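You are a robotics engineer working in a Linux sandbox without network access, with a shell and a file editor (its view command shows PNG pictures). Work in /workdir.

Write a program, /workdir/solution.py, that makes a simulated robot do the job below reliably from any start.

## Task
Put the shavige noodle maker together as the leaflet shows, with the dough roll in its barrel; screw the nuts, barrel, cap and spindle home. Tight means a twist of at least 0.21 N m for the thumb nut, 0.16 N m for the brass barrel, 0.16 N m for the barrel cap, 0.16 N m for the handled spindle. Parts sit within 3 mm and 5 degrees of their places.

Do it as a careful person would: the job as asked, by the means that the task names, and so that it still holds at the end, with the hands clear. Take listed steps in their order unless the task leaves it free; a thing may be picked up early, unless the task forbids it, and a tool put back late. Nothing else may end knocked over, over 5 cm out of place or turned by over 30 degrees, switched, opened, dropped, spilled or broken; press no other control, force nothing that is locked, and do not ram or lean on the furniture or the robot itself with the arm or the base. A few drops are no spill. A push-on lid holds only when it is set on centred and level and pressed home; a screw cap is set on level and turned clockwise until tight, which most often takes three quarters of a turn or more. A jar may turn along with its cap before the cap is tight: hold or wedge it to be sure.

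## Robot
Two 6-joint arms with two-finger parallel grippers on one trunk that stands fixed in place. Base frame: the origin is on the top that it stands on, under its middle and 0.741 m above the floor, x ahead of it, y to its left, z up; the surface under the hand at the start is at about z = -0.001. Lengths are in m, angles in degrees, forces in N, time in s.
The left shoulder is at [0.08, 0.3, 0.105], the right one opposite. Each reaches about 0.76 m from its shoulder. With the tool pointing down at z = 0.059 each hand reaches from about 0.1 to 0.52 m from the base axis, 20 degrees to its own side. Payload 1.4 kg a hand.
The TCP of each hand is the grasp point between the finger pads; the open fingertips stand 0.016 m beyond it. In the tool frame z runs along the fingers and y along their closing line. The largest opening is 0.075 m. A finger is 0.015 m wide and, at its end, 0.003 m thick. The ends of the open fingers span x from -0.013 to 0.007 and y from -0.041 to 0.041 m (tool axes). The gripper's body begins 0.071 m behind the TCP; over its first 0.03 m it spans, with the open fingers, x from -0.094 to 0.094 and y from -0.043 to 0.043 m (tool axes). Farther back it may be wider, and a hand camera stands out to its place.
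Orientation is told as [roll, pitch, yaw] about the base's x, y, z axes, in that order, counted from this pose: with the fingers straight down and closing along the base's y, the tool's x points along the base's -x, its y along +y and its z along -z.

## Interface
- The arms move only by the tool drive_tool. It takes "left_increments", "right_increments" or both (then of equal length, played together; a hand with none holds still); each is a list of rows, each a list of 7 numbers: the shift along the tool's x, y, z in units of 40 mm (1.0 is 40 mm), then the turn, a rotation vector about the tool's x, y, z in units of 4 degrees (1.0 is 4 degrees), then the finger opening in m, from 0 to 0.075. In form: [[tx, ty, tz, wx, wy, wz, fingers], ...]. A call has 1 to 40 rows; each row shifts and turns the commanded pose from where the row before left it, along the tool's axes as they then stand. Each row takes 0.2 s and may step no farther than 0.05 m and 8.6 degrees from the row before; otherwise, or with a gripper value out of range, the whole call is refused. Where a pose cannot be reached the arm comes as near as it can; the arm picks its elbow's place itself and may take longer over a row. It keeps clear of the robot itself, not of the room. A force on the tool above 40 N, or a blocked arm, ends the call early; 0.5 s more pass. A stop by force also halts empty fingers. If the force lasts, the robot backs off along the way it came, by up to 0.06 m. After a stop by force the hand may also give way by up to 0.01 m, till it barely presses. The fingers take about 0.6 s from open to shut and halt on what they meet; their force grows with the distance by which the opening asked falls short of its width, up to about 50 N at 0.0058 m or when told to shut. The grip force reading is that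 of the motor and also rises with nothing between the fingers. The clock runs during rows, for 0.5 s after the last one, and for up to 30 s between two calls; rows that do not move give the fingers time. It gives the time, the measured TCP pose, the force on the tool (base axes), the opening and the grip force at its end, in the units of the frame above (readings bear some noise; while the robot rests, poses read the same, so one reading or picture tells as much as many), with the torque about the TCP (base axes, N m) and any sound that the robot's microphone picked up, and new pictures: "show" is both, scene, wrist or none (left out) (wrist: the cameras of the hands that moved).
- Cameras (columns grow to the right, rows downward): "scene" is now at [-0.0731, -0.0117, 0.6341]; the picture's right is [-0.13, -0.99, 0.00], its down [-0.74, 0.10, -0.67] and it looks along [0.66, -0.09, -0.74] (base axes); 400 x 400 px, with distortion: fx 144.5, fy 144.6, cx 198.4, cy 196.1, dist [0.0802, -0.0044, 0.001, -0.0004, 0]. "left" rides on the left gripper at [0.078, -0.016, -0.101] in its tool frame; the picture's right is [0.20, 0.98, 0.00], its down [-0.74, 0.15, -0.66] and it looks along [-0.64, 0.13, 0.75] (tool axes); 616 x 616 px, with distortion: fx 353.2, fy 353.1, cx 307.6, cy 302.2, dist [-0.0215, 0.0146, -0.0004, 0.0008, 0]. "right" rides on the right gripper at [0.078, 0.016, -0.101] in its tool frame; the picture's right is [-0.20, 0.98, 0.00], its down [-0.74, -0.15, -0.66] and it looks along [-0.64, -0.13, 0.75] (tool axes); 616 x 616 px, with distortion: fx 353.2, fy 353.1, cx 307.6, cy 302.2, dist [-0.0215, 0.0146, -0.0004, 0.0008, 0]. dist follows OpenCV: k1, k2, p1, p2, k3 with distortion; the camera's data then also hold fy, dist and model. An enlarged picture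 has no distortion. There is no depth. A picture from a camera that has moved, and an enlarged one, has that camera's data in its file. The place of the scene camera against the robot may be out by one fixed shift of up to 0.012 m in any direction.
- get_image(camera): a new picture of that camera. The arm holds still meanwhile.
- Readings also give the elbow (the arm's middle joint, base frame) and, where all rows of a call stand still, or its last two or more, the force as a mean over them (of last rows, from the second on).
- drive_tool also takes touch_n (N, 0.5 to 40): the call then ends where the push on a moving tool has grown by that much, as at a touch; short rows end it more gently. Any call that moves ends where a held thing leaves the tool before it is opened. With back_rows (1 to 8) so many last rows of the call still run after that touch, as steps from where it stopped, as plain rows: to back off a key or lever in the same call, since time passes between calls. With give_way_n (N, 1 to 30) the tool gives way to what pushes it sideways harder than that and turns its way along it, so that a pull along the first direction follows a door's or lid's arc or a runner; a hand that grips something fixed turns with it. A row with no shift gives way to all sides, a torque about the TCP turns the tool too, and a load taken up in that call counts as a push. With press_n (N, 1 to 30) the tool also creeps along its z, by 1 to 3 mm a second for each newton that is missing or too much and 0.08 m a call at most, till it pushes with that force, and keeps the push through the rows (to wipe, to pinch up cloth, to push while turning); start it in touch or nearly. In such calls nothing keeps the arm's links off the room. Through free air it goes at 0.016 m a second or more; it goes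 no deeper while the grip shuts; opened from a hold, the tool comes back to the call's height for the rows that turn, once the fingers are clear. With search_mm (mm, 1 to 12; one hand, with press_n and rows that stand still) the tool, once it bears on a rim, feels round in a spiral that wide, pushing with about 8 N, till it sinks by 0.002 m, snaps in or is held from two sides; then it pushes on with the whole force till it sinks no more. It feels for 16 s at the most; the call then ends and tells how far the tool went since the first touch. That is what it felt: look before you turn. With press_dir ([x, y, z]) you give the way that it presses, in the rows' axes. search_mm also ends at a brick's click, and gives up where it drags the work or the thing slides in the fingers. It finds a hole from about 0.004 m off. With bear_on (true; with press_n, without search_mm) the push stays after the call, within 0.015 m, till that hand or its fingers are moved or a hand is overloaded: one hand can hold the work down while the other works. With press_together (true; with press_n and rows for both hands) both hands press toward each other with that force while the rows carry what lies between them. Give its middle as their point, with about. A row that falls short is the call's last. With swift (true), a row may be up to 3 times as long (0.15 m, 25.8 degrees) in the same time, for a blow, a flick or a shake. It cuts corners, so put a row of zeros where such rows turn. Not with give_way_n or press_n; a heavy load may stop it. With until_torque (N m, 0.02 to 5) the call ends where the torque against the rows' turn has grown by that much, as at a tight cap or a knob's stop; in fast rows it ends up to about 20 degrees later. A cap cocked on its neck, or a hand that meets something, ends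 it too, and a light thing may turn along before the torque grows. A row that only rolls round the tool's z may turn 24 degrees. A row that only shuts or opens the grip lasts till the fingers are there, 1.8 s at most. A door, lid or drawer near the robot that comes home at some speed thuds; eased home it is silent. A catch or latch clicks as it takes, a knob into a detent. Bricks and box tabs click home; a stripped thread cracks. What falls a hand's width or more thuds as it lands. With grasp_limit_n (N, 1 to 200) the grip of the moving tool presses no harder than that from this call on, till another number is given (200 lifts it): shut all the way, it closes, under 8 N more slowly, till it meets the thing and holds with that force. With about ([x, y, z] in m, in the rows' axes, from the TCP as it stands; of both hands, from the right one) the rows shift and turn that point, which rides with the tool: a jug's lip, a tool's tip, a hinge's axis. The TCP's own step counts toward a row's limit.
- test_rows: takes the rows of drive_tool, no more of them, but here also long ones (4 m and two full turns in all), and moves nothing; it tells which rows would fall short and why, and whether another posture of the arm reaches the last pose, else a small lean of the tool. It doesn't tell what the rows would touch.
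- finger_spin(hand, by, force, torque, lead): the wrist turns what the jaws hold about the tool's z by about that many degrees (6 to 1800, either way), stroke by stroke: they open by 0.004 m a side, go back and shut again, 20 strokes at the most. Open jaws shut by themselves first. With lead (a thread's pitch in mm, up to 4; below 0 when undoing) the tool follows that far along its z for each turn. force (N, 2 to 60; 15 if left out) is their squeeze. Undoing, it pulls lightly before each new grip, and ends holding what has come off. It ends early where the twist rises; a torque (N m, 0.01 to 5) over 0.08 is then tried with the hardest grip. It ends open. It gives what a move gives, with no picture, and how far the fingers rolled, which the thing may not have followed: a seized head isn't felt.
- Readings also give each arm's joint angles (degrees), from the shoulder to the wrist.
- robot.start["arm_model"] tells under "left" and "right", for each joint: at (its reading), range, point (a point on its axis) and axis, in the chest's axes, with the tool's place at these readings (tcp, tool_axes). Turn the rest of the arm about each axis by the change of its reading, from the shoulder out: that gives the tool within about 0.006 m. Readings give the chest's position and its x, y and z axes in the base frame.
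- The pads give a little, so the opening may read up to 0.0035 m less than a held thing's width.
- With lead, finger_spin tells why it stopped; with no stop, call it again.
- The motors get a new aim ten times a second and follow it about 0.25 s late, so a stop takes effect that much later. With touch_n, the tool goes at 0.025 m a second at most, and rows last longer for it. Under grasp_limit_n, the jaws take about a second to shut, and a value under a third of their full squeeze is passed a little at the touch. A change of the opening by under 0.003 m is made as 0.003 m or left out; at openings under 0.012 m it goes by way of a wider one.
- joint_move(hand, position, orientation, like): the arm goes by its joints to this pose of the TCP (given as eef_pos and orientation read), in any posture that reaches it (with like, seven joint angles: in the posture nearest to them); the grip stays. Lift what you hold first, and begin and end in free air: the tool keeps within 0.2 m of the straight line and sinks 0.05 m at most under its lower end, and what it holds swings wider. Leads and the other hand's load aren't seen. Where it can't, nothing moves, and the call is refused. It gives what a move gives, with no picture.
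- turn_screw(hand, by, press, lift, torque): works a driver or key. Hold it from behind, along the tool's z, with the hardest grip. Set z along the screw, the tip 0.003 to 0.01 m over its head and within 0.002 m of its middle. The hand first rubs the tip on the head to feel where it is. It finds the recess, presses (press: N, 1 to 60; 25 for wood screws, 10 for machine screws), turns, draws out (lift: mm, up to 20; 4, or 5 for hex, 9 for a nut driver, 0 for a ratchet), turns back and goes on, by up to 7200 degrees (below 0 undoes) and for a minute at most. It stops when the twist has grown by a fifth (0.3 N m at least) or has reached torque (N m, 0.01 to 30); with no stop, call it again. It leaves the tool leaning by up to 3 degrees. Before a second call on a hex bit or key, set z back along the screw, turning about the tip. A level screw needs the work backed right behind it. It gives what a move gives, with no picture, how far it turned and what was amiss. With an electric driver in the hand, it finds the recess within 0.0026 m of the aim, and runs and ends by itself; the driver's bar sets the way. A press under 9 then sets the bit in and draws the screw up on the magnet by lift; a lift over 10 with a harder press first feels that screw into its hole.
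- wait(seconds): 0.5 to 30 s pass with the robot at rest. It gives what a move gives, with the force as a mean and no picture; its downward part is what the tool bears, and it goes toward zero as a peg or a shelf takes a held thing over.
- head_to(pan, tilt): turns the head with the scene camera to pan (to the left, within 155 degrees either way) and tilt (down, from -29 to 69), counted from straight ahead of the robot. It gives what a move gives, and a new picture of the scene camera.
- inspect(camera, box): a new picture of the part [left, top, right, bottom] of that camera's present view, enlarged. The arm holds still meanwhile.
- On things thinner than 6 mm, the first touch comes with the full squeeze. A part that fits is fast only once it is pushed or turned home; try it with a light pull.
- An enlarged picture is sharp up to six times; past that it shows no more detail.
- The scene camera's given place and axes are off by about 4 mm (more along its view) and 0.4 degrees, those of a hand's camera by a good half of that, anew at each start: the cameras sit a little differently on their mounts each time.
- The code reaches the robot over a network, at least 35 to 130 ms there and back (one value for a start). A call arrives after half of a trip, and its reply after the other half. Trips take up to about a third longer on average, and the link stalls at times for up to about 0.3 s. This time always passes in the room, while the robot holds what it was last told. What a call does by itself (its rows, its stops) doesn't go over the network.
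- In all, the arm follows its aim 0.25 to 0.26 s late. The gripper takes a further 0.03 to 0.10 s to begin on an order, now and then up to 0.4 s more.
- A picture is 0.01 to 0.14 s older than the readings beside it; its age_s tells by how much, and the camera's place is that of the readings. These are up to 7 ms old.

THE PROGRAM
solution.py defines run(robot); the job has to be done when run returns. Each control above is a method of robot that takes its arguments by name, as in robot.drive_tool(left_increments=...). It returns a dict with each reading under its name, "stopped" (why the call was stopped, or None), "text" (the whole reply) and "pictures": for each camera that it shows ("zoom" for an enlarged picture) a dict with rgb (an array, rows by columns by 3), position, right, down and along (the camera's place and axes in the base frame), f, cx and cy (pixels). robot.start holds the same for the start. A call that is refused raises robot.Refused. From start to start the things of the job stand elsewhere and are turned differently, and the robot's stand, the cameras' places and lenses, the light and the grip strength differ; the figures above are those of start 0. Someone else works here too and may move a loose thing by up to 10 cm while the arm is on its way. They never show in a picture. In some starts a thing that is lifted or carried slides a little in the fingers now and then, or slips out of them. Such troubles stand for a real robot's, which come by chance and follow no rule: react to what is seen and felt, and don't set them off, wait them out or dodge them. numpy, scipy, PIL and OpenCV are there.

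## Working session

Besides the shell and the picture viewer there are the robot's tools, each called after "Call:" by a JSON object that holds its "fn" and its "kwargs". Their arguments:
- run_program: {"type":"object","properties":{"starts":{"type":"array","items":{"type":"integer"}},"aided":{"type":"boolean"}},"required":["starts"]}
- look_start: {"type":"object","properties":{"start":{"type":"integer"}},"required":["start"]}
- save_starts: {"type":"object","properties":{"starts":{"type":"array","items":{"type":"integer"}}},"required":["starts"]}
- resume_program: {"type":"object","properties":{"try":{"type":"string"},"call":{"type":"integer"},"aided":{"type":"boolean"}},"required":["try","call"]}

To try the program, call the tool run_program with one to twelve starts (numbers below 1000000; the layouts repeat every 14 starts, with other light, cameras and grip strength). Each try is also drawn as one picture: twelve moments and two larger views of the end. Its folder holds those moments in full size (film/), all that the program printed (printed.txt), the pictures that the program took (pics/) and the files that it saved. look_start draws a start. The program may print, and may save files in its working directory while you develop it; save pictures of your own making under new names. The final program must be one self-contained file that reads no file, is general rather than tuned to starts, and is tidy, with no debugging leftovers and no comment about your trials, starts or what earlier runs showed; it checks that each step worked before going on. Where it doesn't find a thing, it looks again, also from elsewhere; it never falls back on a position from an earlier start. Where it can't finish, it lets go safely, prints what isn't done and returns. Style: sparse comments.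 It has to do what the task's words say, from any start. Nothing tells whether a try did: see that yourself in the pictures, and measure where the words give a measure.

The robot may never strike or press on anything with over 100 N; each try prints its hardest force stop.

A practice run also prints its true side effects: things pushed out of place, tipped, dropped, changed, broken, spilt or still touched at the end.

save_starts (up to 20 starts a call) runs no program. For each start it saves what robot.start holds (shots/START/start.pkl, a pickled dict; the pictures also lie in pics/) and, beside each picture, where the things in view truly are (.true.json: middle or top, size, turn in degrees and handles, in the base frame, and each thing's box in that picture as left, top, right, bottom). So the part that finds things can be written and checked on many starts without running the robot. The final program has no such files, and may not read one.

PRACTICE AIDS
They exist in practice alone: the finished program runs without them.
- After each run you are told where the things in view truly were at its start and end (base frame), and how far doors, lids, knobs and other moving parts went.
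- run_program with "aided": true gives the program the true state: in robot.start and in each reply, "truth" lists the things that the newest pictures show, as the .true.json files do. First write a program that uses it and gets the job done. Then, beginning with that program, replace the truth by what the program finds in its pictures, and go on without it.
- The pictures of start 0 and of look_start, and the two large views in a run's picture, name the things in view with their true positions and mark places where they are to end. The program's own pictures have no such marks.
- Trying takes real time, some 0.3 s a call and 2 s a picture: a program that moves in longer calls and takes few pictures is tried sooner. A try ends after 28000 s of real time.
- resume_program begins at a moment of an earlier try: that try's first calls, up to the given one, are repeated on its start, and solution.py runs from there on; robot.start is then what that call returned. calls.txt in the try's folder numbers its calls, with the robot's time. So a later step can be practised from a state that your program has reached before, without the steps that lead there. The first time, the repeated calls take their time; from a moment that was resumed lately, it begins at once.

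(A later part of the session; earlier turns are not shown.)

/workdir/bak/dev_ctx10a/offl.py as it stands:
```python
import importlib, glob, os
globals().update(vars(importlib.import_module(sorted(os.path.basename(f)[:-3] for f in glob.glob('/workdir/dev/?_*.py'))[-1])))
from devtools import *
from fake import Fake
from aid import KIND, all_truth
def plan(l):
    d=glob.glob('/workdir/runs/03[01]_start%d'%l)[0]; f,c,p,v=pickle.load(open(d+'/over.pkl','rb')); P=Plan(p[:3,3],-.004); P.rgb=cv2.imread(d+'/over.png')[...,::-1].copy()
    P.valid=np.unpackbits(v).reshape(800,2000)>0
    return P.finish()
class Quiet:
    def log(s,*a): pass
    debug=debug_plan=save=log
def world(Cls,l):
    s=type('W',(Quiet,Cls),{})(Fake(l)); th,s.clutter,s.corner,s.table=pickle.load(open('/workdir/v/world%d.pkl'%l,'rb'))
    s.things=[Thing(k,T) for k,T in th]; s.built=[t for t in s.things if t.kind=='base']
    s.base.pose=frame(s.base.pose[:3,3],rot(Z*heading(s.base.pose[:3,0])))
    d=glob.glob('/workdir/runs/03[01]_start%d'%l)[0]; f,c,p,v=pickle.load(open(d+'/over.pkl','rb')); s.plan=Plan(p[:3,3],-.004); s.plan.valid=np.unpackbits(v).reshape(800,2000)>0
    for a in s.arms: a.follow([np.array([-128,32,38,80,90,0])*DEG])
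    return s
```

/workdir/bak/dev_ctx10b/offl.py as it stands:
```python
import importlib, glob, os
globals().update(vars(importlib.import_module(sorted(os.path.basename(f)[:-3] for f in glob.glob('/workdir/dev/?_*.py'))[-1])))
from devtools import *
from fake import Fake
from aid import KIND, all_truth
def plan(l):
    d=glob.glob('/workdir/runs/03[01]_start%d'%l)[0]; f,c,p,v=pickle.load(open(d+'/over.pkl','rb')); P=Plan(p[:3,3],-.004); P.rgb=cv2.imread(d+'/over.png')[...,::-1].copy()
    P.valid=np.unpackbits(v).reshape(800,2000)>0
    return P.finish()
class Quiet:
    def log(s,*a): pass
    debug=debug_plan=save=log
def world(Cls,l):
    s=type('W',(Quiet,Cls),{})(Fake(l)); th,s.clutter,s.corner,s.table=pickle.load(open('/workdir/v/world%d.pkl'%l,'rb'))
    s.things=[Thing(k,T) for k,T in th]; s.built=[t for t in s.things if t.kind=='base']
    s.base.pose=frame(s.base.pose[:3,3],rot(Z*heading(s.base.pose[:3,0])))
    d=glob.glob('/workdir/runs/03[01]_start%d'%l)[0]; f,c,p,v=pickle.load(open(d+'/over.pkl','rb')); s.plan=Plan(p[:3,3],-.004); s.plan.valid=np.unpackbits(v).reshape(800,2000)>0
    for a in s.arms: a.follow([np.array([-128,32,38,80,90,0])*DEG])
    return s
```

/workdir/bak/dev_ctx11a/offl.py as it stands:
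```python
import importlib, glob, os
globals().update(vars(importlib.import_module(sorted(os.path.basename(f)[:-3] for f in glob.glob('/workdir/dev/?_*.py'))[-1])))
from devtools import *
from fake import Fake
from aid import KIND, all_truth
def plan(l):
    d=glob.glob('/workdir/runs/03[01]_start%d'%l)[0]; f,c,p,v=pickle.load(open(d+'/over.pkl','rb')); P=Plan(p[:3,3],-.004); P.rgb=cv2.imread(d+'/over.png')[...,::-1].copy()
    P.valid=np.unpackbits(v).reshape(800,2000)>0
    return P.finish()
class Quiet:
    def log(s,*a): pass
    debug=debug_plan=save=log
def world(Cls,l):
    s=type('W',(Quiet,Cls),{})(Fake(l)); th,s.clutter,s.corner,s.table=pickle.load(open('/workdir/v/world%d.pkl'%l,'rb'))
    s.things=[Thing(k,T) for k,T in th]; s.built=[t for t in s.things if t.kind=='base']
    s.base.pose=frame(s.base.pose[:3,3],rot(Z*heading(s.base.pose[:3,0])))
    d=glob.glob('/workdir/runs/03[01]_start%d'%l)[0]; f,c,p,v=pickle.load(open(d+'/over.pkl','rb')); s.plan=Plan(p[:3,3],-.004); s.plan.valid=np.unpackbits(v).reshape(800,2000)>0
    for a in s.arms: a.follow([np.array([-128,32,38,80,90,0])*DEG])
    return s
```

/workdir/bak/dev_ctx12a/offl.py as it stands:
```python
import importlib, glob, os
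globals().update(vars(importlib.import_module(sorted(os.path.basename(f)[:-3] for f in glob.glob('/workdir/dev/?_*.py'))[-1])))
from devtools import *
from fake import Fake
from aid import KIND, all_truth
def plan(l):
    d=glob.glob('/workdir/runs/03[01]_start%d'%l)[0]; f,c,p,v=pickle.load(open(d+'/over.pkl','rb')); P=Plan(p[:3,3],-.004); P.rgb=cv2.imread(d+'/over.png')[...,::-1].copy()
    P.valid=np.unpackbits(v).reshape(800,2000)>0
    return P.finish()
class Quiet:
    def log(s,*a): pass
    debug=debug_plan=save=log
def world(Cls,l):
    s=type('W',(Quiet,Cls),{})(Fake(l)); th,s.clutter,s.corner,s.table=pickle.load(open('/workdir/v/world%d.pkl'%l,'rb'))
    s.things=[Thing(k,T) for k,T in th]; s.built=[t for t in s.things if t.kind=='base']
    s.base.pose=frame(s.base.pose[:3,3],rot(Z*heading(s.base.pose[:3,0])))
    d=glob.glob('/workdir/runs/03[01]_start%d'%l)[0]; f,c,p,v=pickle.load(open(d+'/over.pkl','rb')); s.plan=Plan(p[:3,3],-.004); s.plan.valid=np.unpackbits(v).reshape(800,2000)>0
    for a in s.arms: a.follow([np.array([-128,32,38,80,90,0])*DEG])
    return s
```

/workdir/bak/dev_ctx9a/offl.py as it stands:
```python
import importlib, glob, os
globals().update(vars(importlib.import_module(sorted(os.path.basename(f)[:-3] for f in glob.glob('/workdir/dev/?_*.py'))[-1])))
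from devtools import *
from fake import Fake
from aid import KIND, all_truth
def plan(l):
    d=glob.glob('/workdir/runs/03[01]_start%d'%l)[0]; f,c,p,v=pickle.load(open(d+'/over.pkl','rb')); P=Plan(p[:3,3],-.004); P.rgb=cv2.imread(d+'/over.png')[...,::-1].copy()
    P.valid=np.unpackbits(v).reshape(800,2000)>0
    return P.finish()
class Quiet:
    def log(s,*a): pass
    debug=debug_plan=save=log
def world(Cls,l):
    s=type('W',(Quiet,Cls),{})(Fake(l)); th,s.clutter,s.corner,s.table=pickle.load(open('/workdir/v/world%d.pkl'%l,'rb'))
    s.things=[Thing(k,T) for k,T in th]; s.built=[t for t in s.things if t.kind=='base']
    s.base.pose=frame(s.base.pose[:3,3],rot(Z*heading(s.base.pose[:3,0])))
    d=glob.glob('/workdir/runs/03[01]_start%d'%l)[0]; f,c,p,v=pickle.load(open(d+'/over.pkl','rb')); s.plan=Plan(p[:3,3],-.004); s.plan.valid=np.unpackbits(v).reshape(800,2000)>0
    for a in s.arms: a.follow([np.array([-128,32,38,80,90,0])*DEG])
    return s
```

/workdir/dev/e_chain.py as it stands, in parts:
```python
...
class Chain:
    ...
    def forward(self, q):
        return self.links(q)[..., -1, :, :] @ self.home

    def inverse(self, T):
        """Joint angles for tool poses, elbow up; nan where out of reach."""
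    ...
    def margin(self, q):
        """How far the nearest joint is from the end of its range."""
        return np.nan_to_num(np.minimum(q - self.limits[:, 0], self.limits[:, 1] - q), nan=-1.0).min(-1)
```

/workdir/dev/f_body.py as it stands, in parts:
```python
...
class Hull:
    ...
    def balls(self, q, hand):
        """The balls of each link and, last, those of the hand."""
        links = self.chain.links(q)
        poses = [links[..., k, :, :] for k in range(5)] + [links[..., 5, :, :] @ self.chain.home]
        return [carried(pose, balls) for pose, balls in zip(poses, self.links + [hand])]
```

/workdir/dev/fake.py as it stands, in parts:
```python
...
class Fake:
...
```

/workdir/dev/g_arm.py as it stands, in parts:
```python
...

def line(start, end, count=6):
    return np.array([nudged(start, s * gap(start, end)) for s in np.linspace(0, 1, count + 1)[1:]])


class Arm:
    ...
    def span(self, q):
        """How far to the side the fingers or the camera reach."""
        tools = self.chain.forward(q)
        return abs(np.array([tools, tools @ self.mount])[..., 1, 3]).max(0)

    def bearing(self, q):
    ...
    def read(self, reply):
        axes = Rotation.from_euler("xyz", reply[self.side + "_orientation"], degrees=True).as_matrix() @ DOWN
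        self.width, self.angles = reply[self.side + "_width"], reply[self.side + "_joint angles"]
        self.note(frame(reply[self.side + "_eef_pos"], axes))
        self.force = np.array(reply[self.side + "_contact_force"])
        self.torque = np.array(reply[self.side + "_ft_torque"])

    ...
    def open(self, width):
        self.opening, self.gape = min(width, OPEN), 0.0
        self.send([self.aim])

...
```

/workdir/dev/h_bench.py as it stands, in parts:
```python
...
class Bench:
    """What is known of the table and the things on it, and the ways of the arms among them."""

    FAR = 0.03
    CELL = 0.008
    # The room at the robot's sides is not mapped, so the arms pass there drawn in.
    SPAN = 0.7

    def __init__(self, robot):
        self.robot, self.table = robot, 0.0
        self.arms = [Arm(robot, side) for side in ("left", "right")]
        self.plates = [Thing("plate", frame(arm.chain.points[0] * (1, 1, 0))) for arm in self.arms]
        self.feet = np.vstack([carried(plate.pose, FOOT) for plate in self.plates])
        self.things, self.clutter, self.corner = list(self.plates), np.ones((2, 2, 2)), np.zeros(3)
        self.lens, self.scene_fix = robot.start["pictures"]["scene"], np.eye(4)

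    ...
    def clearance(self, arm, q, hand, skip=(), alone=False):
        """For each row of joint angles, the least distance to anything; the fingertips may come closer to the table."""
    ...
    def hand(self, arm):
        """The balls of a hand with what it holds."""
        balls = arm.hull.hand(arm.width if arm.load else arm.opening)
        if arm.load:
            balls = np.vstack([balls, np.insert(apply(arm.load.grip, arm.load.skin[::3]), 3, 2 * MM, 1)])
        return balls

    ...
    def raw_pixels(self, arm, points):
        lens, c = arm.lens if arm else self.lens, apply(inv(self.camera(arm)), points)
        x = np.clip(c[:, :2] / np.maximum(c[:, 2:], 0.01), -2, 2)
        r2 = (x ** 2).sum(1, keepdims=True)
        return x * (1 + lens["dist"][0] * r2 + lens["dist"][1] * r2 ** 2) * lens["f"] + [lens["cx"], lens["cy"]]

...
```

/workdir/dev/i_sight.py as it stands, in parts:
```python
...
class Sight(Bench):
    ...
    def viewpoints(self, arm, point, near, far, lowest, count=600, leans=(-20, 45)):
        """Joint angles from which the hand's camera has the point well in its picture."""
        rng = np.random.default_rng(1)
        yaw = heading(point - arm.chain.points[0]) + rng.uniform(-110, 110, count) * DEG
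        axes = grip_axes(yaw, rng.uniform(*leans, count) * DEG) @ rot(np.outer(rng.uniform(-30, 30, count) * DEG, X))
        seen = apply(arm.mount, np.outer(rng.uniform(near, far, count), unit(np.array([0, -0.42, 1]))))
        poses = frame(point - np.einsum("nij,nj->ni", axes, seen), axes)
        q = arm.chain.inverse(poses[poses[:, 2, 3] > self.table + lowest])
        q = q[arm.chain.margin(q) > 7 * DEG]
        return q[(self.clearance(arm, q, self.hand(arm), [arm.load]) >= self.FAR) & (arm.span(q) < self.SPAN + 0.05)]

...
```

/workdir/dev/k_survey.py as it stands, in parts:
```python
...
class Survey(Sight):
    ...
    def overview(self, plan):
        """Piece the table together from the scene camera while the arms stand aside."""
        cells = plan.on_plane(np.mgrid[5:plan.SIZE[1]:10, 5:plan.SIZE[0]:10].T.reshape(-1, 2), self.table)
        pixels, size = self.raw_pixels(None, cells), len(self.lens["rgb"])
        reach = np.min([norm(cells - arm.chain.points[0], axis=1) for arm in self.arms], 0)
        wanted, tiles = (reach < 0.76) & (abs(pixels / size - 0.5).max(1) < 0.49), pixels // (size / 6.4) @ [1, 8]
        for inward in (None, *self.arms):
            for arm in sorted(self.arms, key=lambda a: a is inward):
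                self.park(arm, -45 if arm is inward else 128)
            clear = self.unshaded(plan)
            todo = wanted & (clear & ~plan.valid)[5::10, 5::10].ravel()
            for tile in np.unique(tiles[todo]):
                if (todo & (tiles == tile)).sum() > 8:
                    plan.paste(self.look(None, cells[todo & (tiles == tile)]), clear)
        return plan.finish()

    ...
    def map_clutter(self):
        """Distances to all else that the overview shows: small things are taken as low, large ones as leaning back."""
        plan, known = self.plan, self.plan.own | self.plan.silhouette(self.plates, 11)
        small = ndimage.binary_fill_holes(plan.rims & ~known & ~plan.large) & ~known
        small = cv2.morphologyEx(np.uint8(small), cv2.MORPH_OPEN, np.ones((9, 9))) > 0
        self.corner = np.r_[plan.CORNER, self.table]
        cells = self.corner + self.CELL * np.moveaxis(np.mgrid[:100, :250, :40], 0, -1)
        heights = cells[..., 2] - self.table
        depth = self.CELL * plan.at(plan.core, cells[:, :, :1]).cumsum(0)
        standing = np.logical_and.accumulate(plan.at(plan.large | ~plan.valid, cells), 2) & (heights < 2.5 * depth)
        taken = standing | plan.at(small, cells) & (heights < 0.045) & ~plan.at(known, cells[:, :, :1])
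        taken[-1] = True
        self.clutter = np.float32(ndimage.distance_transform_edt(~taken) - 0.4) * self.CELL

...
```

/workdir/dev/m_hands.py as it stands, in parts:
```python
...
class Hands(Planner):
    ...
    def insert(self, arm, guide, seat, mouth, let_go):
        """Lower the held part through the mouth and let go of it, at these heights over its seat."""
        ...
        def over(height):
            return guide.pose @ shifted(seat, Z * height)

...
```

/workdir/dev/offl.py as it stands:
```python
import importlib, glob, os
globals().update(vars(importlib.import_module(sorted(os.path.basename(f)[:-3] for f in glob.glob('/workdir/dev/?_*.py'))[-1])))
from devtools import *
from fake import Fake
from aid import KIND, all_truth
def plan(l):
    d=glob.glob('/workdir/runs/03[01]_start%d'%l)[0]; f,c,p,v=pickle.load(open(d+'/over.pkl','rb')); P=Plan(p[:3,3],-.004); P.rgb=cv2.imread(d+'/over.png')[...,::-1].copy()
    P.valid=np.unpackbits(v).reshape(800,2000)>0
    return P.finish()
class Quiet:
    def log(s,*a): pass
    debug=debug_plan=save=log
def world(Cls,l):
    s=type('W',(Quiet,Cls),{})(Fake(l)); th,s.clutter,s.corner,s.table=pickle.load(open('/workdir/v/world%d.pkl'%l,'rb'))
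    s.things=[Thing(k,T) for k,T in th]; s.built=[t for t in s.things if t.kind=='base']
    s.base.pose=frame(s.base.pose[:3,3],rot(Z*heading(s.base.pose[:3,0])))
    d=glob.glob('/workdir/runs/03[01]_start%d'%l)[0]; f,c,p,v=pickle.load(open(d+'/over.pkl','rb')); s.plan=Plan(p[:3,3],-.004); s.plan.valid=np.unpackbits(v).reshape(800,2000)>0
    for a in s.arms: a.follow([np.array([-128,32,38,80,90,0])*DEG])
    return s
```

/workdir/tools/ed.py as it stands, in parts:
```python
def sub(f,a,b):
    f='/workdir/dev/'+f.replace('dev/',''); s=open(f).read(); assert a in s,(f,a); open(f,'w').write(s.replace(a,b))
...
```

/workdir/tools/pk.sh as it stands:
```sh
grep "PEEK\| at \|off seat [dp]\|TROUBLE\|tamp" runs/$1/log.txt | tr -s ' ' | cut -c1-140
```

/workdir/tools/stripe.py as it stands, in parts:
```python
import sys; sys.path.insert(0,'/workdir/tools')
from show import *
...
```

```bash
cd /workdir; for r in runs/04[89]_* runs/05[0-3]_*; do echo == $r; sh tools/pk.sh $(basename $r) | sed 's/barrel.*//' | head -24; done 2>/dev/null | head -150
```

```text
== runs/048_start28
613 1032s tamp [-0.61 -0.81 -0.52 -1.04 1.13 0. ] [4.8 5. 4.3]
615 1033s tamp [-0.72 -0.8 -1.25 -0.28 0.34 0. ] [-4.1 -4.1 -3.3]
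616 1033s PEEK held {'name': 'noodle sieve', 'centre': [0.329, -0.049, 0.085], 'yaw': -86.0, 'tilt': 0, 'foot_top_z': [0.079, 0.091]}
616 1033s PEEK held {'name': 'steamed dough roll', 'centre': [0.33, -0.047, 0.109], 'yaw': 121.0, 'tilt': 0, 'foot_top_z': [0.09, 0.127]}
616 1033s PEEK held {'name': 'teak piston', 'centre': [0.329, -0.048, 0.139], 'yaw': 134.0, 'tilt': 1, 'foot_top_z': [0.126, 0.152]}
616 1033s PEEK held {'name': 'brass 
619 1036s PEEK released {'name': 'noodle sieve', 'centre': [0.329, -0.049, 0.085], 'yaw': -86.0, 'tilt': 0, 'foot_top_z': [0.079, 0.091]}
619 1036s PEEK released {'name': 'steamed dough roll', 'centre': [0.329, -0.048, 0.109], 'yaw': 121.0, 'tilt': 2, 'foot_top_z': [0.09, 0.128
619 1036s PEEK released {'name': 'teak piston', 'centre': [0.328, -0.05, 0.14], 'yaw': 133.0, 'tilt': 2, 'foot_top_z': [0.126, 0.153]}
619 1036s PEEK released {'name': 'brass 
620 1036s off seat piston [-0.65 0.48 -0.28] 2.55
622 1038s PEEK above {'name': 'noodle sieve', 'centre': [0.329, -0.049, 0.085], 'yaw': -86.0, 'tilt': 0, 'foot_top_z': [0.079, 0.091]}
622 1038s PEEK above {'name': 'steamed dough roll', 'centre': [0.329, -0.048, 0.109], 'yaw': 121.0, 'tilt': 2, 'foot_top_z': [0.09, 0.128]}
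622 1038s PEEK above {'name': 'teak piston', 'centre': [0.328, -0.05, 0.14], 'yaw': 133.0, 'tilt': 2, 'foot_top_z': [0.126, 0.153]}
622 1038s PEEK above {'name': 'brass 
== runs/049_start43
== runs/050_start43
89 196s TROUBLE the cup is not where it was
527 909s TROUBLE the collar is not where it was
528 910s TROUBLE the right arm did not get where it was sent
545 938s PEEK end sieve [ 350. -298. 92.] t0 dough [ 462. -484. 18.] t7 piston [ 510. -654. 11.] t0 
563 960s PEEK held dough [ 351. -298. 150.] t0 piston [ 510. -654. 11.] t0 
566 967s PEEK released dough [ 351. -298. 116.] t9 piston [ 510. -654. 11.] t0 
567 967s off seat dough [ 2.71 0.18 -3.71] 4.63
568 967s PEEK end dough [ 351. -298. 116.] t9 piston [ 510. -654. 11.] t0 
586 986s tamp [-0.37 -0.25 -1.29 0.02 1.04 0. ] [2.8 0.7 3.8]
587 986s PEEK held dough [ 353. -298. 116.] t1 piston [ 352. -298. 146.] t1 
590 989s PEEK released dough [ 353. -298. 116.] t3 piston [ 350. -298. 147.] t3 
591 989s off seat piston [-0.54 0.35 -0.18] 2.89
592 989s PEEK end dough [ 353. -298. 116.] t3 piston [ 350. -298. 147.] t3 
617 1012s PEEK held dough [ 353. -298. 116.] t3 piston [ 350. -298. 147.] t3 
620 1014s PEEK released dough [ 353. -298. 116.] t3 piston [ 350. -298. 147.] t3 
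670 1105s TROUBLE the right arm did not get where it was sent
673 1108s TROUBLE the 
688 1127s PEEK end dough [ 348. -286. 116.] t4 piston [ 346. -284. 147.] t4 
703 1161s PEEK held dough [ 348. -286. 116.] t4 piston [ 346. -284. 147.] t4 
706 1164s PEEK released dough [ 348. -286. 116.] t4 piston [ 346. -284. 147.] t4 
736 1218s PEEK held dough [ 348. -286. 116.] t4 piston [ 346. -284. 147.] t4 
739 1220s PEEK released dough [ 348. -286. 116.] t4 piston [ 346. -284. 147.] t4 
815 1318s PEEK end dough [ 348. -286. 116.] t4 piston [ 346. -284. 147.] t4 
== runs/050_start46
475 843s PEEK end sieve [ 329. -255. 90.] t0 dough [ 352. -438. 17.] t8 piston [ 635. -596. 9.] t0 
497 866s PEEK held sieve [ 329. -255. 90.] t0 dough [ 328. -255. 149.] t0 piston [ 635. -596. 9.] t0 
500 868s PEEK released sieve [ 329. -255. 90.] t0 dough [ 328. -255. 114.] t9 piston [ 635. -596. 9.] t0 
501 868s off seat dough [ 2.6 -0.21 -3.71] 4.85
502 868s PEEK end sieve [ 329. -255. 90.] t0 dough [ 328. -255. 114.] t9 piston [ 635. -596. 9.] t0 
556 915s tamp [-6.28 -0.98 -0.52 0.65 -3.47 -0.01] [0.3 0. 3.5]
559 916s tamp [ 1.53 -0.45 -2.53 -0.83 0.07 0. ] [3.8 1.2 1.5]
562 918s tamp [-1.25 -0.66 -1.62 -0.48 0.14 0. ] [-4.3 -1. -1.7]
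565 919s tamp [-1.11 -0.53 -1.42 -0.16 0.16 0. ] [-0.6 0.7 -0.5]
566 919s PEEK held sieve [ 329. -255. 90.] t0 dough [ 329. -255. 114.] t6 piston [ 328. -255. 145.] t6 
569 922s PEEK released sieve [ 329. -255. 90.] t0 dough [ 329. -255. 114.] t5 piston [ 328. -255. 145.] t5 
573 932s off seat piston [-0.14 0.93 -0.14] 5.34
576 937s off seat piston [0.19 1.21 0.07] 5.38
576 937s TROUBLE the piston does not sit right
594 954s tamp [-0.84 -0.37 -0.05 -0.67 1.92 0. ] [4.8 1.7 6.6]
596 955s tamp [-0.58 -0.1 -0.66 -0.21 0.14 -0. ] [-4.6 -0.6 -3.9]
597 955s PEEK held sieve [ 329. -255. 90.] t0 dough [ 331. -255. 114.] t0 piston [ 329. -255. 144.] t0 
600 958s PEEK released sieve [ 329. -255. 90.] t0 dough [ 330. -255. 114.] t3 piston [ 328. -256. 145.] t3 
601 958s off seat piston [-0.69 -0.2 -0.04] 2.53
602 958s PEEK end sieve [ 329. -255. 90.] t0 dough [ 330. -255. 114.] t3 piston [ 328. -256. 145.] t3 
612 973s TROUBLE stopped in row 4 (right hand): the held thing left the tool; the commanded pose is now the measured one
674 1049s PEEK held sieve [ 329. -255. 90.] t0 dough [ 330. -255. 114.] t3 piston [ 328. -256. 145.] t3 
677 1052s PEEK released sieve [ 329. -255. 90.] t0 dough [ 330. -255. 114.] t3 piston [ 328. -256. 145.] t3 
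721 1132s PEEK end sieve [ 329. -255. 90.] t0 dough [ 330. -255. 114.] t3 piston [ 328. -255. 145.] t3 
== runs/050_start47
486 841s PEEK end sieve [ 299. -340. 92.] t0 piston [ 144. -652. 11.] t0 
508 864s PEEK held sieve [ 299. -340. 92.] t0 dough [ 300. -340. 149.] t0 piston [ 144. -652. 11.] t0 
511 871s PEEK released sieve [ 299. -340. 92.] t0 dough [ 298. -340. 116.] t9 piston [ 144. -652. 11.] t0 
512 871s off seat dough [ 2.82 0.86 -3.37] 6.29
513 871s PEEK end sieve [ 299. -340. 92.] t0 dough [ 298. -340. 116.] t9 piston [ 144. -652. 11.] t0 
532 890s tamp [-0.6 0.45 -0.13 -0.15 0.69 0. ] [3.1 0.4 5. ]
533 890s PEEK held sieve [ 299. -340. 92.] t0 piston [ 299. -340. 145.] t1 
536 892s PEEK released sieve [ 299. -340. 92.] t0 piston [ 298. -340. 147.] t2 
537 892s off seat piston [-0.58 0.06 -0.25] 2.59
538 892s PEEK end sieve [ 299. -340. 92.] t0 piston [ 298. -340. 147.] t2 
567 917s PEEK held sieve [ 299. -340. 92.] t0 piston [ 298. -340. 147.] t4 
570 920s PEEK released sieve [ 299. -340. 92.] t0 piston [ 298. -340. 147.] t4 
619 1008s PEEK end sieve [ 299. -340. 92.] t0 piston [ 298. -340. 147.] t4 
619 1008s TROUBLE no hand can bring the spindle to its place
654 1083s TROUBLE no hand can bring the spindle to its place
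688 1161s TROUBLE no hand can bring the spindle to its place
750 1297s PEEK held sieve [ 299. -340. 92.] t0 piston [ 298. -340. 147.] t4
753 1299s PEEK released sieve [ 299. -340. 92.] t0 piston [ 298. -340. 147.] t4
781 1348s PEEK held sieve [ 299. -340. 92.] t0 piston [ 298. -340. 147.] t4 
784 1351s PEEK released sieve [ 299. -340. 92.] t0 piston [ 298. -340. 147.] t4
863 1448s PEEK end sieve [ 299. -340. 92.] t0 piston [ 298. -340. 147.] t5
== runs/050_start49
91 194s TROUBLE the cup is not where it was
565 1065s PEEK end sieve [333. -34. 93.] t0 dough [482. -58. 17.] t0 
584 1098s PEEK held sieve [333. -34. 93.] t0 dough [334. -35. 151.] t0 
587 1101s PEEK released sieve [333. -34. 93.] t0 dough [334. -35. 117.] t0 
588 1101s off seat dough [-0.09 -0.79 -1.24] 0.31
589 1101s PEEK end sieve [333. -34. 93.] t0 dough [334. -35. 117.] t0 
610 1124s tamp [-0.58 -0.49 -1.26 -0.86 1.25 -0. ] [3.7 2.4 3.3]
612 1125s tamp [ 0.49 0.7 -1.37 0.07 0.43 -0. ] [-3.7 -2.8 -1.5]
613 1125s PEEK held sieve [333. -34. 93.] t0 dough [334. -35. 116.] t0 piston [332. -35. 147.] t0 
616 1128s PEEK released sieve [333. -34. 93.] t0 dough [334. -35. 117.] t1 piston [332. -34. 147.] t1 
617 1128s off seat piston [-0.75 0.39 -0.02] 1.43
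618 1128s PEEK end sieve [333. -34. 93.] t0 dough [334. -35. 117.] t1 piston [332. -34. 147.] t1 
635 1148s PEEK held sieve [333. -34. 93.] t0 dough [334. -35. 117.] t1 
638 1150s PEEK released sieve [333. -34. 93.] t0 dough [334. -35. 117.] t1 
690 1264s PEEK end sieve [333. -33. 93.] t0 dough [333. -34. 117.] t2 
704 1310s PEEK held sieve [333. -33. 93.] t0 dough [333. -34. 117.] t2 
707 1313s PEEK released sieve [333. -33. 93.] t0 dough [333. -34. 117.] t2 
758 1367s PEEK held sieve [333. -33. 93.] t0 dough [334. -34. 117.] t2 
761 1371s PEEK released sieve [333. -33. 93.] t0 dough [334. -34. 117.] t2 
859 1502s PEEK end sieve [333. -33. 93.] t0 dough [333. -34. 117.] t3 
== runs/050_start52
497 862s PEEK end sieve [ 323. -337. 88.] t0 dough [ 446. -312. 12.] t0 piston [ 160. -649. 7.] t0 
516 883s PEEK held sieve [ 323. -337. 88.] t0 dough [ 324. -337. 142.] t1 piston [ 160. -649. 7.] t0 
519 890s PEEK released sieve [ 323. -337. 88.] t0 dough [ 323. -338. 112.] t6 piston [ 160. -649. 7.] t0 
520 890s off seat dough [ 3.02 -0.86 -2.44] 5.42
521 890s PEEK end sieve [ 323. -337. 88.] t0 dough [ 323. -337. 112.] t7 piston [ 160. -649. 7.] t0 
539 910s tamp [-0.81 0.04 -1.11 0.19 0.52 0. ] [ 1.8 -0.2 2.6]
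540 910s PEEK held sieve [ 323. -337. 88.] t0 dough [ 324. -339. 111.] t0 piston [ 323. -337. 142.] t0 
543 913s PEEK released sieve [ 323. -337. 88.] t0 dough [ 323. -338. 112.] t2 piston [ 322. -337. 142.] t2 
544 913s off seat piston [-0.96 0.17 0.09] 2.37
545 913s PEEK end sieve [ 323. -337. 88.] t0 dough [ 323. -338. 112.] t2 piston [ 322. -337. 142.] t2 
561 930s PEEK held sieve [ 323. -337. 88.] t0 dough [ 323. -338. 112.] t2 piston [ 322. -337. 142.] t2 
564 933s PEEK released sieve [ 323. -337. 88.] t0 dough [ 323. -338. 112.] t2 piston [ 322. -337. 142.] t2 
597 1004s PEEK end sieve [ 323. -337. 88.] t0 dough [ 323. -338. 112.] t2 piston [ 322. -337. 142.] t2 
602 1024s TROUBLE the spindle is not where it was
690 1156s PEEK held sieve [ 323. -337. 88.] t0 dough [ 323. -338. 112.] t2 piston [ 322. -337. 142.] t2 
693 1158s PEEK released sieve [ 323. -337. 88.] t0 dough [ 323. -338. 112.] t2 piston [ 322. -337. 142.] t2 
772 1258s PEEK end sieve [ 323. -337. 88.] t0 dough [ 323. -338. 112.] t2 piston [ 322. -336. 142.] t2 
== runs/050_start55
87 192s TROUBLE the cup is not where it was
571 1048s PEEK end sieve [341. -24. 93.] t0 dough [ 494. -188. 21.] t0 piston [ 285. -280. 11.] t0 
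591 1081s PEEK held sieve [341. -24. 93.] t0 dough [342. -24. 149.] t0 piston [ 285. -280. 11.] t0 
594 1084s PEEK released sieve [342. -24. 93.] t0 dough [341. -25. 117.] t9 piston [ 285. -280. 11.] t0 
595 1084s off seat dough [ 2.51 -0.21 -2.86] 5.26
596 1084s PEEK end sieve [342. -24. 93.] t0 dough [341. -25. 117.] t9 piston [ 285. -280. 11.] t0 
618 1106s tamp [-0.44 -0.81 -0.75 -0.68 0.6 0. ] [2.6 2.5 4.2]
619 1106s PEEK held sieve [342. -24. 93.] t0 dough [342. -23. 116.] t1 piston [342. -24. 146.] t1 
622 1109s PEEK released sieve [342. -24. 93.] t0 dough [342. -23. 116.] t2 piston [340. -25. 147.] t2 
623 1109s off seat piston [-0.86 0.19 -0.17] 2.28
624 1109s PEEK end sieve [342. -24. 93.] t0 dough [342. -23. 116.] t2 piston [340. -25. 147.] t2 
650 1134s PEEK held sieve [342. -24. 93.] t0 dough [342. -23. 116.] t2 piston [340. -25. 147.] t2 
653 1137s PEEK released sieve [342. -24. 93.] t0 dough [342. -23. 116.] t2 piston [340. -25. 147.] t2 
701 1240s PEEK end sieve [342. -24. 93.] t0 dough [342. -23. 116.] t3 piston [341. -25. 147.] t3 
718 1290s PEEK held sieve [342. -24. 93.] t0 dough [342. -23. 116.] t3 piston [341. -25. 147.] t3 
721 1293s PEEK released sieve [342. -24. 93.] t0 dough [342. -23. 116.] t3 piston [341. -25. 147.] t3 
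759 1362s PEEK held sieve [342. -24. 93.] t0 dough [342. -23. 116.] t3 piston [341. -25. 147.] t3 
762 1365s PEEK released sieve [342. -24. 93.] t0 dough [342. -23. 116.] t3 piston [341. -25. 147.] t3 
863 1518s PEEK end sieve [342. -24. 93.] t0 dough [342. -23. 116.] t3 piston [341. -25. 147.] t3 
== runs/051_start52
538 912s PEEK lowered dough [ 2. -2. 0.] t0 y141.0 piston [ 1. -1. 30.] t0 y-106.0 [ 3.4 -0.8 4.5]
539 913s at [ 0.92 -0.14 -4.47 0.06 -0.54 0. ]
```

```bash
cd /workdir; for r in runs/05[1-3]_*; do echo == $r; sh tools/pk.sh $(basename $r) | sed 's/barrel.*//' | head -20; done 2>/dev/null | cut -c1-130; cat exp.json; grep -E "SAVE 1[01]" runs/054_start5[68]/log.txt runs/050_start52/log.txt
```

```text
== runs/051_start52
538 912s PEEK lowered dough [ 2. -2. 0.] t0 y141.0 piston [ 1. -1. 30.] t0 y-106.0 [ 3.4 -0.8 4.5]
539 913s at [ 0.92 -0.14 -4.47 0.06 -0.54 0. ]
540 913s PEEK ['go', 0, -8] dough [ 2. -2. -1.] t0 y141.0 piston [ 2. -1. 27.] t0 y-106.0 [ 0.7 -0.1 6.3]
541 914s at [ 0.83 -0.39 -6.11 -0.12 -0.8 0. ]
542 914s PEEK ['go', 0, -12] dough [ 2. -2. -2.] t0 y141.0 piston [ 2. -1. 26.] t0 y-106.0 [-0.2 -0.4 6.7]
543 915s at [-0.71 0.14 1.66 0.04 0.08 -0. ]
544 915s PEEK ['go', 0, 4] dough [ 2. -2. 0.] t0 y141.0 piston [ 0. 0. 33.] t1 y-106.0 [-1.8 1. -3.9]
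545 916s at [-1. 0.63 6.11 -0.38 -0.58 0. ]
546 916s PEEK ['go', 3.5, 4] dough [ 2. -2. 1.] t0 y141.0 piston [-1. 0. 37.] t1 y-106.0 [ 4.5 -1.2 2.9]
547 917s at [-0.44 1.46 0.16 -0.15 -0.61 0. ]
548 917s PEEK ['go', 3.5, -2] dough [ 2. -2. 1.] t0 y141.0 piston [ 0. 1. 31.] t0 y-106.0 [ 2.3 -0.6 3.9]
549 917s PEEK held dough [ 2. -2. 1.] t0 y141.0 piston [ 0. 1. 31.] t0 y-106.0 [ 2.3 -0.6 3.9]
552 920s PEEK released dough [ 2. -2. 1.] t1 y141.0 piston [-1. 0. 31.] t1 y-106.0 [-4.2 0.2 -5.8]
553 920s off seat piston [-1.3 0.36 0.07] 0.9
554 920s PEEK end dough [ 2. -2. 1.] t1 y141.0 piston [-1. 0. 31.] t1 y-106.0 [-4.2 0.2 -5.8]
== runs/052_start52
542 914s PEEK lowered dough [ 2. -2. 0.] t0 y141.0 piston [ 1. -1. 30.] t0 y-106.0 [ 1.8 -0.8 4.5]
543 915s at [ 0.84 0.37 -5.96 -0.02 -0.66 -0. ]
544 915s PEEK ['go', 0, -10] dough [ 2. -2. -2.] t0 y141.0 piston [ 2. 0. 26.] t0 y-107.0 [ 0.4 -0.1 7.6]
545 916s at [-0.73 1.1 -3.48 -0.5 -1.48 -0. ]
546 916s PEEK ['go', 5, -10] dough [ 2. -2. -1.] t1 y141.0 piston [ 0. 0. 29.] t1 y-107.0 [ 2. -2.6 4.9]
547 918s at [ 0.97 0.84 -4.78 -0.6 -1.58 -0. ]
548 918s PEEK ['twist', 5, -10, 25] dough [ 2. -2. -1.] t1 y142.0 piston [ 1. 0. 28.] t1 y-83.0 [-3.1 1.2 0.3]
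549 922s at [ 0.41 0.29 -4.04 -1.06 -1.29 0. ]
550 922s PEEK ['twist', 5, -10, -50] dough [ 2. -2. -1.] t0 y140.0 piston [ 1. 0. 28.] t0 y-132.0 [-1.6 -2.1 1.1]
551 925s at [ 0.8 1.02 -4.23 -0.55 -1.79 -0. ]
552 925s PEEK ['twist', 5, -10, 25] dough [ 2. -2. -1.] t1 y140.0 piston [ 1. 0. 28.] t1 y-108.0 [2.7 1.4 5.7]
553 926s at [-0.23 1.22 -1.59 -0.35 -0.6 0. ]
554 926s PEEK ['go', 3.5, -2] dough [ 2. -2. 0.] t0 y140.0 piston [ 0. 1. 31.] t0 y-108.0 [-2.9 0.3 -2.2]
555 926s PEEK held dough [ 2. -2. 0.] t0 y140.0 piston [ 0. 1. 31.] t0 y-108.0 [-2.9 0.3 -2.2]
558 929s PEEK released dough [ 2. -2. 1.] t0 y140.0 piston [ 0. 1. 31.] t0 y-108.0 [-3.7 0.1 -4.2]
559 929s off seat piston [-0.56 1.03 0.04] 0.36
560 929s PEEK end piston [ 0. 1. 31.] t0 y-108.0 [-3.7 0.1 -4.2]
== runs/053_start52
538 912s tamp [-1.09 0.08 5.58 0.04 0.67 -0. ] [-0.2 0.4 6.6]
539 914s tamp [ 0.57 -1.33 -1.93 0.29 0.42 -0. ] [ 0.2 -2.2 -2.6]
540 914s tamp [-0.08 -1.62 1.03 0.22 0.65 -0. ] [ 5.7 -1.2 6.2]
541 914s PEEK held piston [ 322. -336. 141.] t1 
544 917s PEEK released piston [ 322. -336. 142.] t1 
545 917s off seat piston [-0.36 0.98 -0.03] 1.24
546 917s PEEK end piston [ 322. -336. 142.] t1 
563 936s PEEK held piston [ 322. -336. 142.] t1 
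566 938s PEEK released piston [ 322. -336. 142.] t1 
598 1008s PEEK end piston [ 322. -336. 142.] t1 
601 1025s TROUBLE the spindle is not where it was
673 1148s PEEK held piston [ 323. -336. 142.] t1 
676 1150s PEEK released piston [ 323. -336. 142.] t1 
753 1249s PEEK end piston [ 322. -336. 142.] t2 
{"lean":[-0.78,0.62],"ops":[["go",0,-10],["go",5,-10],["twist",5,-10,25],["twist",5,-10,-50],["twist",5,-10,25],["go",3.5,-2]]}
runs/054_start56/log.txt:561 957s SAVE 10
runs/054_start56/log.txt:585 979s SAVE 11
runs/054_start58/log.txt:484 905s SAVE 10
runs/054_start58/log.txt:507 931s SAVE 11
runs/050_start52/log.txt:497 862s SAVE 10
runs/050_start52/log.txt:521 890s SAVE 11
```

```bash
cd /workdir; cat tools/ed.py; grep -n "2000\|SIZE\|CORNER" dev/*.py tools/*.py | grep -v "^dev/old" | cut -c1-150; cat tools/worlds.py
```

```text
def sub(f,a,b):
    f='/workdir/dev/'+f.replace('dev/',''); s=open(f).read(); assert a in s,(f,a); open(f,'w').write(s.replace(a,b))
def between(f,a,b,new):
    f='/workdir/dev/'+f.replace('dev/',''); s=open(f).read(); i=s.index(a); j=s.index(b,i+1) if b else len(s); open(f,'w').write(s[:i]+new+s[j:])
dev/j_find.py:28:    CORNER = np.array([-0.03, -1.0])
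dev/j_find.py:29:    SIZE = (800, 2000)
dev/j_find.py:33:        self.f, self.centre = (eye[2] - table) / MM, (eye[:2] - self.CORNER)[::-1] / MM
dev/j_find.py:37:        self.rgb, self.fresh = np.zeros(self.SIZE + (3,), np.uint8), np.ones(self.SIZE, bool)
dev/j_find.py:38:        self.valid, self.own = np.zeros((2,) + self.SIZE, bool)
dev/j_find.py:44:        inside = cv2.warpPerspective(np.full(view.rgb.shape[:2], 255, np.uint8), warp, self.SIZE[::-1]) == 255
dev/j_find.py:48:        self.rgb[new], self.valid[new] = cv2.warpPerspective(view.rgb, warp, self.SIZE[::-1])[new], True
dev/j_find.py:59:            tones -= cv2.resize(ground / (cv2.GaussianBlur(bare, (0, 0), blur)[..., None] + 0.02), self.SIZE[::-1])
dev/j_find.py:68:        self.core, self.large = (cv2.resize(mask[:-40], self.SIZE[::-1]) > 0
dev/j_find.py:74:        return mask[np.clip(v, 0, self.SIZE[0] - 1), np.clip(u, 0, self.SIZE[1] - 1)]
dev/j_find.py:78:        points = self.on_plane(np.mgrid[2:self.SIZE[1]:4, 2:self.SIZE[0]:4].T, self.table + height)
dev/j_find.py:79:        return cv2.resize(255 * np.uint8(test(points.reshape(-1, 3))).reshape(len(points), -1), self.SIZE[::-1]) == 255
dev/j_find.py:93:        mask = np.zeros(self.SIZE, np.uint8)
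dev/j_find.py:104:        bare.valid = np.broadcast_to(True, self.SIZE)
dev/k_survey.py:21:        mask, rays = np.ones(plan.SIZE, np.uint8), unit(np.array(box(*[(-1, 0, 1)] * 3), float))
dev/k_survey.py:35:        cells = plan.on_plane(np.mgrid[5:plan.SIZE[1]:10, 5:plan.SIZE[0]:10].T.reshape(-1, 2), self.table)
dev/k_survey.py:145:        self.corner = np.r_[plan.CORNER, self.table]
dev/m_hands.py:124:        choices = self.viewpoints(other, middle, 0.25, 0.55, 0.15, 2000, (-10, 110))
dev/offl.py:8:    P.valid=np.unpackbits(v).reshape(800,2000)>0
dev/offl.py:17:    d=glob.glob('/workdir/runs/03[01]_start%d'%l)[0]; f,c,p,v=pickle.load(open(d+'/over.pkl','rb')); s.plan=Plan(p[:3,3],-.004); s.plan
tools/fq.py:20:q=s.viewpoints(s.arms[0],np.array([.355,-.303,.23]),.25,.55,.15,2000,(-10,110)); print(len(q),np.sort(q[:,2]/DEG).round())
tools/plans.py:5:    P.rgb=cv2.imdecode(j,1); P.valid=np.unpackbits(valid).reshape(800,2000)>0
tools/worlds.py:9:    h=((s.clutter<0)*np.arange(1,41)).max(2); h=cv2.resize(np.uint8(h),(2000,800),interpolation=0)
import sys; sys.path.insert(0,'/workdir/dev')
from offl import *
cv2.setNumThreads(1)
class S(Quiet,Survey): pass
for l in map(int,sys.argv[1:]):
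    s=S(Fake(l)); s.plan=plan(l); s.take_stock(s.plan,LOOKS); t=time.time(); s.map_clutter()
    print(l,'missing',s.missing(LOOKS),'table %.1f'%(s.table/MM),'%.1fs'%(time.time()-t), 'room',[(t.kind,round(r/MM)) for t in s.things[2:] if (r:=s.room(np.insert(apply(t.pose,t.skin),3,0,1)[None],s.things)[0])<.012])
    pickle.dump(([(t.kind,t.pose) for t in s.things],s.clutter,s.corner,s.table),open('/workdir/v/world%d.pkl'%l,'wb'))
    h=((s.clutter<0)*np.arange(1,41)).max(2); h=cv2.resize(np.uint8(h),(2000,800),interpolation=0)
    im=s.plan.rgb[...,::-1].copy(); im[...,2]=np.where(h>0,np.clip(120+h*4.,0,255),im[...,2]); cv2.imwrite('/tmp/cl%d.png'%l,cv2.resize(im[:,:1750],None,fx=.5,fy=.5,interpolation=3))
```

View /workdir/shots/68/pics/000_scene.png

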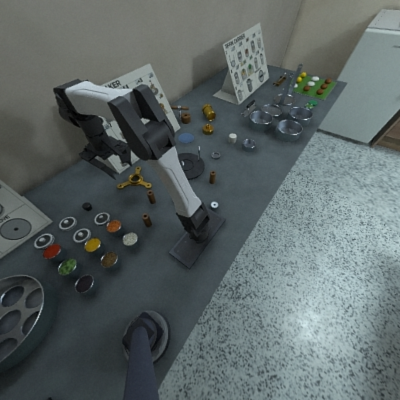

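```bash
cd /workdir; cat > tools/cover.py <<'E'
import sys,glob; sys.path.insert(0,'/workdir/dev')
from offl import *
def cover(s):
    out=[]
    for x in (.14,.35,.6):
        y=np.arange(-1.3,1.3,.01); P=np.c_[0*y+x,y,0*y]; px=s.raw_pixels(None,P); ok=abs(px/400-.5).max(1)<.49
        out.append('%5.2f..%4.2f'%(y[ok].min(),y[ok].max()))
    return ' '.join(out)
rows=[]
for n in sorted(int(d.split('/')[1]) for d in glob.glob('shots/*')):
    s=Bench(Fake(n)); rows.append((s.robot.start['head pan, tilt'],n,np.round(s.lens['position'],3),cover(s)))
for r in sorted(rows,key=lambda r:r[0])[::4]: print(*r)
E
python tools/cover.py; cat runs/060_start68/printed.txt | head -30; cat runs/060_start68/calls.txt | head
```

```text
[-53.4, 53.6] 68 [-0.11 -0.07  0.63] -1.30..0.21 -1.30..0.17 -1.30..0.07
[-44.9, 43.4] 152 [-0.1  -0.07  0.64] -1.30..0.20 -1.30..0.26 -1.30..0.25
[-38.1, 56.4] 108 [-0.1  -0.05  0.62] -1.30..0.42 -1.30..0.42 -1.30..0.40
[-35.9, 51.2] 103 [-0.09 -0.05  0.63] -1.30..0.36 -1.30..0.36 -1.30..0.36
[-35.3, 61.2] 117 [-0.1  -0.04  0.62] -1.30..0.48 -1.30..0.47 -1.30..0.45
[-33.2, 54.8] 187 [-0.09 -0.04  0.62] -1.30..0.40 -1.30..0.40 -1.30..0.40
[-32.2, 60.6] 170 [-0.1  -0.04  0.62] -1.30..0.43 -1.30..0.42 -1.30..0.40
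[-31.4, 52.6] 138 [-0.09 -0.04  0.63] -1.30..0.37 -1.30..0.38 -1.30..0.39
[-31.0, 60.1] 102 [-0.1  -0.04  0.62] -1.30..0.42 -1.30..0.41 -1.30..0.39
[-28.8, 58.8] 116 [-0.09 -0.04  0.62] -1.13..0.38 -1.30..0.38 -1.30..0.37
[-27.4, 63.2] 184 [-0.1  -0.03  0.61] -1.27..0.49 -1.30..0.49 -1.30..0.49
[-26.9, 60.1] 127 [-0.1  -0.03  0.62] -1.30..0.53 -1.30..0.55 -1.30..0.57
[-25.9, 58.6] 172 [-0.09 -0.03  0.62] -1.25..0.47 -1.30..0.49 -1.30..0.51
[-24.8, 61.3] 137 [-0.1  -0.03  0.62] -1.25..0.51 -1.30..0.53 -1.30..0.55
[-23.4, 60.3] 179 [-0.09 -0.03  0.62] -1.14..0.49 -1.30..0.51 -1.30..0.53
[-18.8, 59.7] 177 [-0.09 -0.02  0.62] -0.94..0.47 -1.14..0.51 -1.30..0.54
[-16.8, 63.3] 121 [-0.09 -0.02  0.61] -1.16..0.64 -1.30..0.70 -1.30..0.75
[-14.1, 54.3] 3 [-0.08 -0.02  0.62] -0.82..0.47 -1.01..0.53 -1.24..0.60
[-12.2, 53.5] 157 [-0.08 -0.02  0.63] -0.99..0.59 -1.23..0.69 -1.30..0.80
[-10.8, 61.1] 7 [-0.09 -0.01  0.62] -0.84..0.58 -1.01..0.64 -1.19..0.71
[-9.8, 63.4] 6 [-0.09 -0.01  0.61] -1.00..0.71 -1.17..0.79 -1.30..0.88
[-9.4, 60.9] 147 [-0.09 -0.01  0.62] -0.96..0.68 -1.13..0.76 -1.30..0.86
[-8.7, 60.5] 162 [-0.09 -0.01  0.62] -0.77..0.56 -0.91..0.63 -1.08..0.71
[-7.4, 61.2] 175 [-0.09 -0.01  0.62] -0.91..0.69 -1.07..0.79 -1.26..0.89
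[-6.8, 52.1] 112 [-0.08 -0.01  0.63] -0.73..0.55 -0.91..0.66 -1.10..0.77
[-6.3, 61.5] 134 [-0.09 -0.01  0.61] -0.93..0.74 -1.09..0.84 -1.27..0.95
[-2.6, 56.1] 118 [-0.08 -0.    0.62] -0.71..0.64 -0.85..0.75 -1.02..0.88
[2.2, 58.5] 153 [-0.09  0.    0.62] -0.75..0.80 -0.88..0.95 -1.02..1.11
[4.7, 54.2] 167 [-0.08  0.01  0.62] -0.60..0.70 -0.70..0.86 -0.83..1.03
1 2.2 s head_to
2 4.0 s head_to
3 6.3 s head_to
4 8.6 s head_to
```

```bash
cd /workdir; cp -r dev bak/dev_ctx13_0; cat > /tmp/e1.py <<'E'
import sys; sys.path.insert(0,'/workdir/tools')
from ed import *
sub('g_arm.py','''        """How far to the side the fingers or the camera reach."""
        tools = self.chain.forward(q)
        return abs(np.array([tools, tools @ self.mount])[..., 1, 3]).max(0)
''','''        """How far to the arm's own side of the workplace the fingers or the camera reach."""
        tools = self.chain.forward(q)
        reach = np.array([tools, tools @ self.mount])[..., 1, 3] - workplace(self.robot)[1]
        return (reach * np.sign(self.chain.points[0, 1])).max(0)
''')
sub('g_arm.py','''def line(start''','''def workplace(robot):
    """Where on the table the head looks at the start."""
    eye, along = (np.array(robot.start["pictures"]["scene"][k]) for k in ("position", "along"))
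    return eye - along * eye[2] / along[2]


def line(start''')
sub('h_bench.py','''    # The room at the robot's sides is not mapped, so the arms pass there drawn in.
    SPAN = 0.7
''','''    # The room farther from the workplace than this is not mapped, and a wall may stand there.
    SPAN = 0.85
''')
sub('i_sight.py','(arm.span(q) < self.SPAN + 0.05)','(arm.span(q) < self.SPAN)')
sub('j_find.py','''    CORNER = np.array([-0.03, -1.0])
    SIZE = (800, 2000)''','''    CORNER = np.array([-0.03, -1.16])
    SIZE = (800, 2320)''')
sub('k_survey.py','np.mgrid[:100, :250, :40]','np.mgrid[:100, :290, :40]')
sub('k_survey.py','(reach < 0.76)','(reach < 0.86)')
E
python /tmp/e1.py
python - <<'E'
import re
s=open('/workdir/dev/offl.py').read()
s=s.replace("P.rgb=cv2.imread(d+'/over.png')[...,::-1].copy()","P.rgb=wide(cv2.imread(d+'/over.png')[...,::-1])").replace("np.unpackbits(v).reshape(800,2000)>0","wide(np.unpackbits(v).reshape(800,2000)>0)")
s=s.replace("def plan(l):","def wide(a): return a if a.shape[1]==2320 else np.pad(a,[(0,0),(160,160),(0,0)][:a.ndim])\ndef plan(l):")
open('/workdir/dev/offl.py','w').write(s)
E
cat > /tmp/t.py <<'E'
import sys; sys.path.insert(0,'/workdir/dev')
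from offl import *
s=world(Job,12)
for a in s.arms:
  for q in ([-128,32,38,80,90,0],[-20,-20,75,80,90,0],[-60,-20,75,80,90,0],[-128,-20,75,80,90,0],[-140,-10,70,80,90,0],[-140,0,65,80,90,0],[-140,10,58,80,90,0],[-140,20,50,80,90,0],[-140,32,38,80,90,0],[45,32,38,80,90,0],[0,32,38,80,90,0],[-20,32,38,80,90,0],[-90,-20,75,80,90,0],[-90,-30,78,80,90,0]):
    q=np.array(q)*DEG; T=a.chain.forward(q); B=np.vstack(a.hull.balls(q,s.hand(a)))
    print(q/DEG,T[:3,3].round(3),T[:3,2].round(2),'span %.3f'%a.span(q),'hull %.3f'%(abs(B[:,1])+B[:,3]).max(),'top %.2f'%B[:,2].max(),'clr %.3f'%s.clearance(a,q[None],s.hand(a))[0],'ik',abs(a.chain.inverse(T)-q).max().round(3),'margin %.0f'%(a.chain.margin(q)/DEG))
  print(a.chain.limits/DEG, workplace(s.robot)); break
E
python /tmp/t.py
```

```text
[-128.   32.   38.   80.   90.    0.] [-0.22  0.66  0.24] [-0.31  0.39 -0.87] span 0.794 hull 0.744 top 0.47 clr 0.030 ik 0.0 margin 8
[-20. -20.  75.  80.  90.   0.] [0.28 0.38 0.34] [ 0.66  0.24 -0.71] span 0.519 hull 0.459 top 0.54 clr 0.030 ik 0.0 margin 8
[-60. -20.  75.  80.  90.   0.] [0.18 0.5  0.34] [ 0.35  0.61 -0.71] span 0.642 hull 0.565 top 0.54 clr 0.030 ik 0.0 margin 8
[-128.  -20.   75.   80.   90.    0.] [-0.09  0.48  0.34] [-0.44  0.56 -0.71] span 0.623 hull 0.553 top 0.54 clr 0.030 ik 0.0 margin 8
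[-140.  -10.   70.   80.   90.    0.] [-0.15  0.48  0.33] [-0.49  0.41 -0.77] span 0.616 hull 0.558 top 0.54 clr 0.030 ik 0.0 margin 8
[-140.    0.   65.   80.   90.    0.] [-0.18  0.51  0.3 ] [-0.44  0.37 -0.82] span 0.643 hull 0.590 top 0.53 clr 0.030 ik 0.0 margin 8
[-140.   10.   58.   80.   90.    0.] [-0.22  0.53  0.28] [-0.41  0.34 -0.85] span 0.670 hull 0.620 top 0.51 clr 0.030 ik 0.0 margin 8
[-140.   20.   50.   80.   90.    0.] [-0.25  0.56  0.26] [-0.38  0.32 -0.87] span 0.697 hull 0.649 top 0.49 clr 0.030 ik 0.0 margin 8
[-140.   32.   38.   80.   90.    0.] [-0.29  0.59  0.24] [-0.38  0.32 -0.87] span 0.729 hull 0.681 top 0.47 clr 0.030 ik 0.0 margin 8
[45. 32. 38. 80. 90.  0.] [ 0.38 -0.02  0.24] [ 0.35 -0.35 -0.87] span 0.189 hull 0.342 top 0.47 clr 0.030 ik 0.0 margin 8
[ 0. 32. 38. 80. 90.  0.] [0.51 0.3  0.24] [ 0.5  -0.   -0.87] span 0.438 hull 0.373 top 0.47 clr 0.030 ik 0.0 margin 8
[-20.  32.  38.  80.  90.   0.] [0.48 0.46 0.24] [ 0.47  0.17 -0.87] span 0.593 hull 0.541 top 0.47 clr 0.030 ik 0.0 margin 8
[-90. -20.  75.  80.  90.   0.] [0.06 0.54 0.34] [ 0.    0.71 -0.71] span 0.673 hull 0.565 top 0.54 clr 0.030 ik 0.0 margin 8
[-90. -30.  78.  80.  90.   0.] [0.06 0.49 0.36] [ 0.    0.79 -0.62] span 0.630 hull 0.510 top 0.55 clr 0.030 ik 0.0 margin 8
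[[-148.  173.]
 [ -88.  118.]
 [   2.  175.]
 [ -88.   88.]
 [   2.  178.]
 [-118.  118.]] [ 0.26 -0.14 -0.  ]
```

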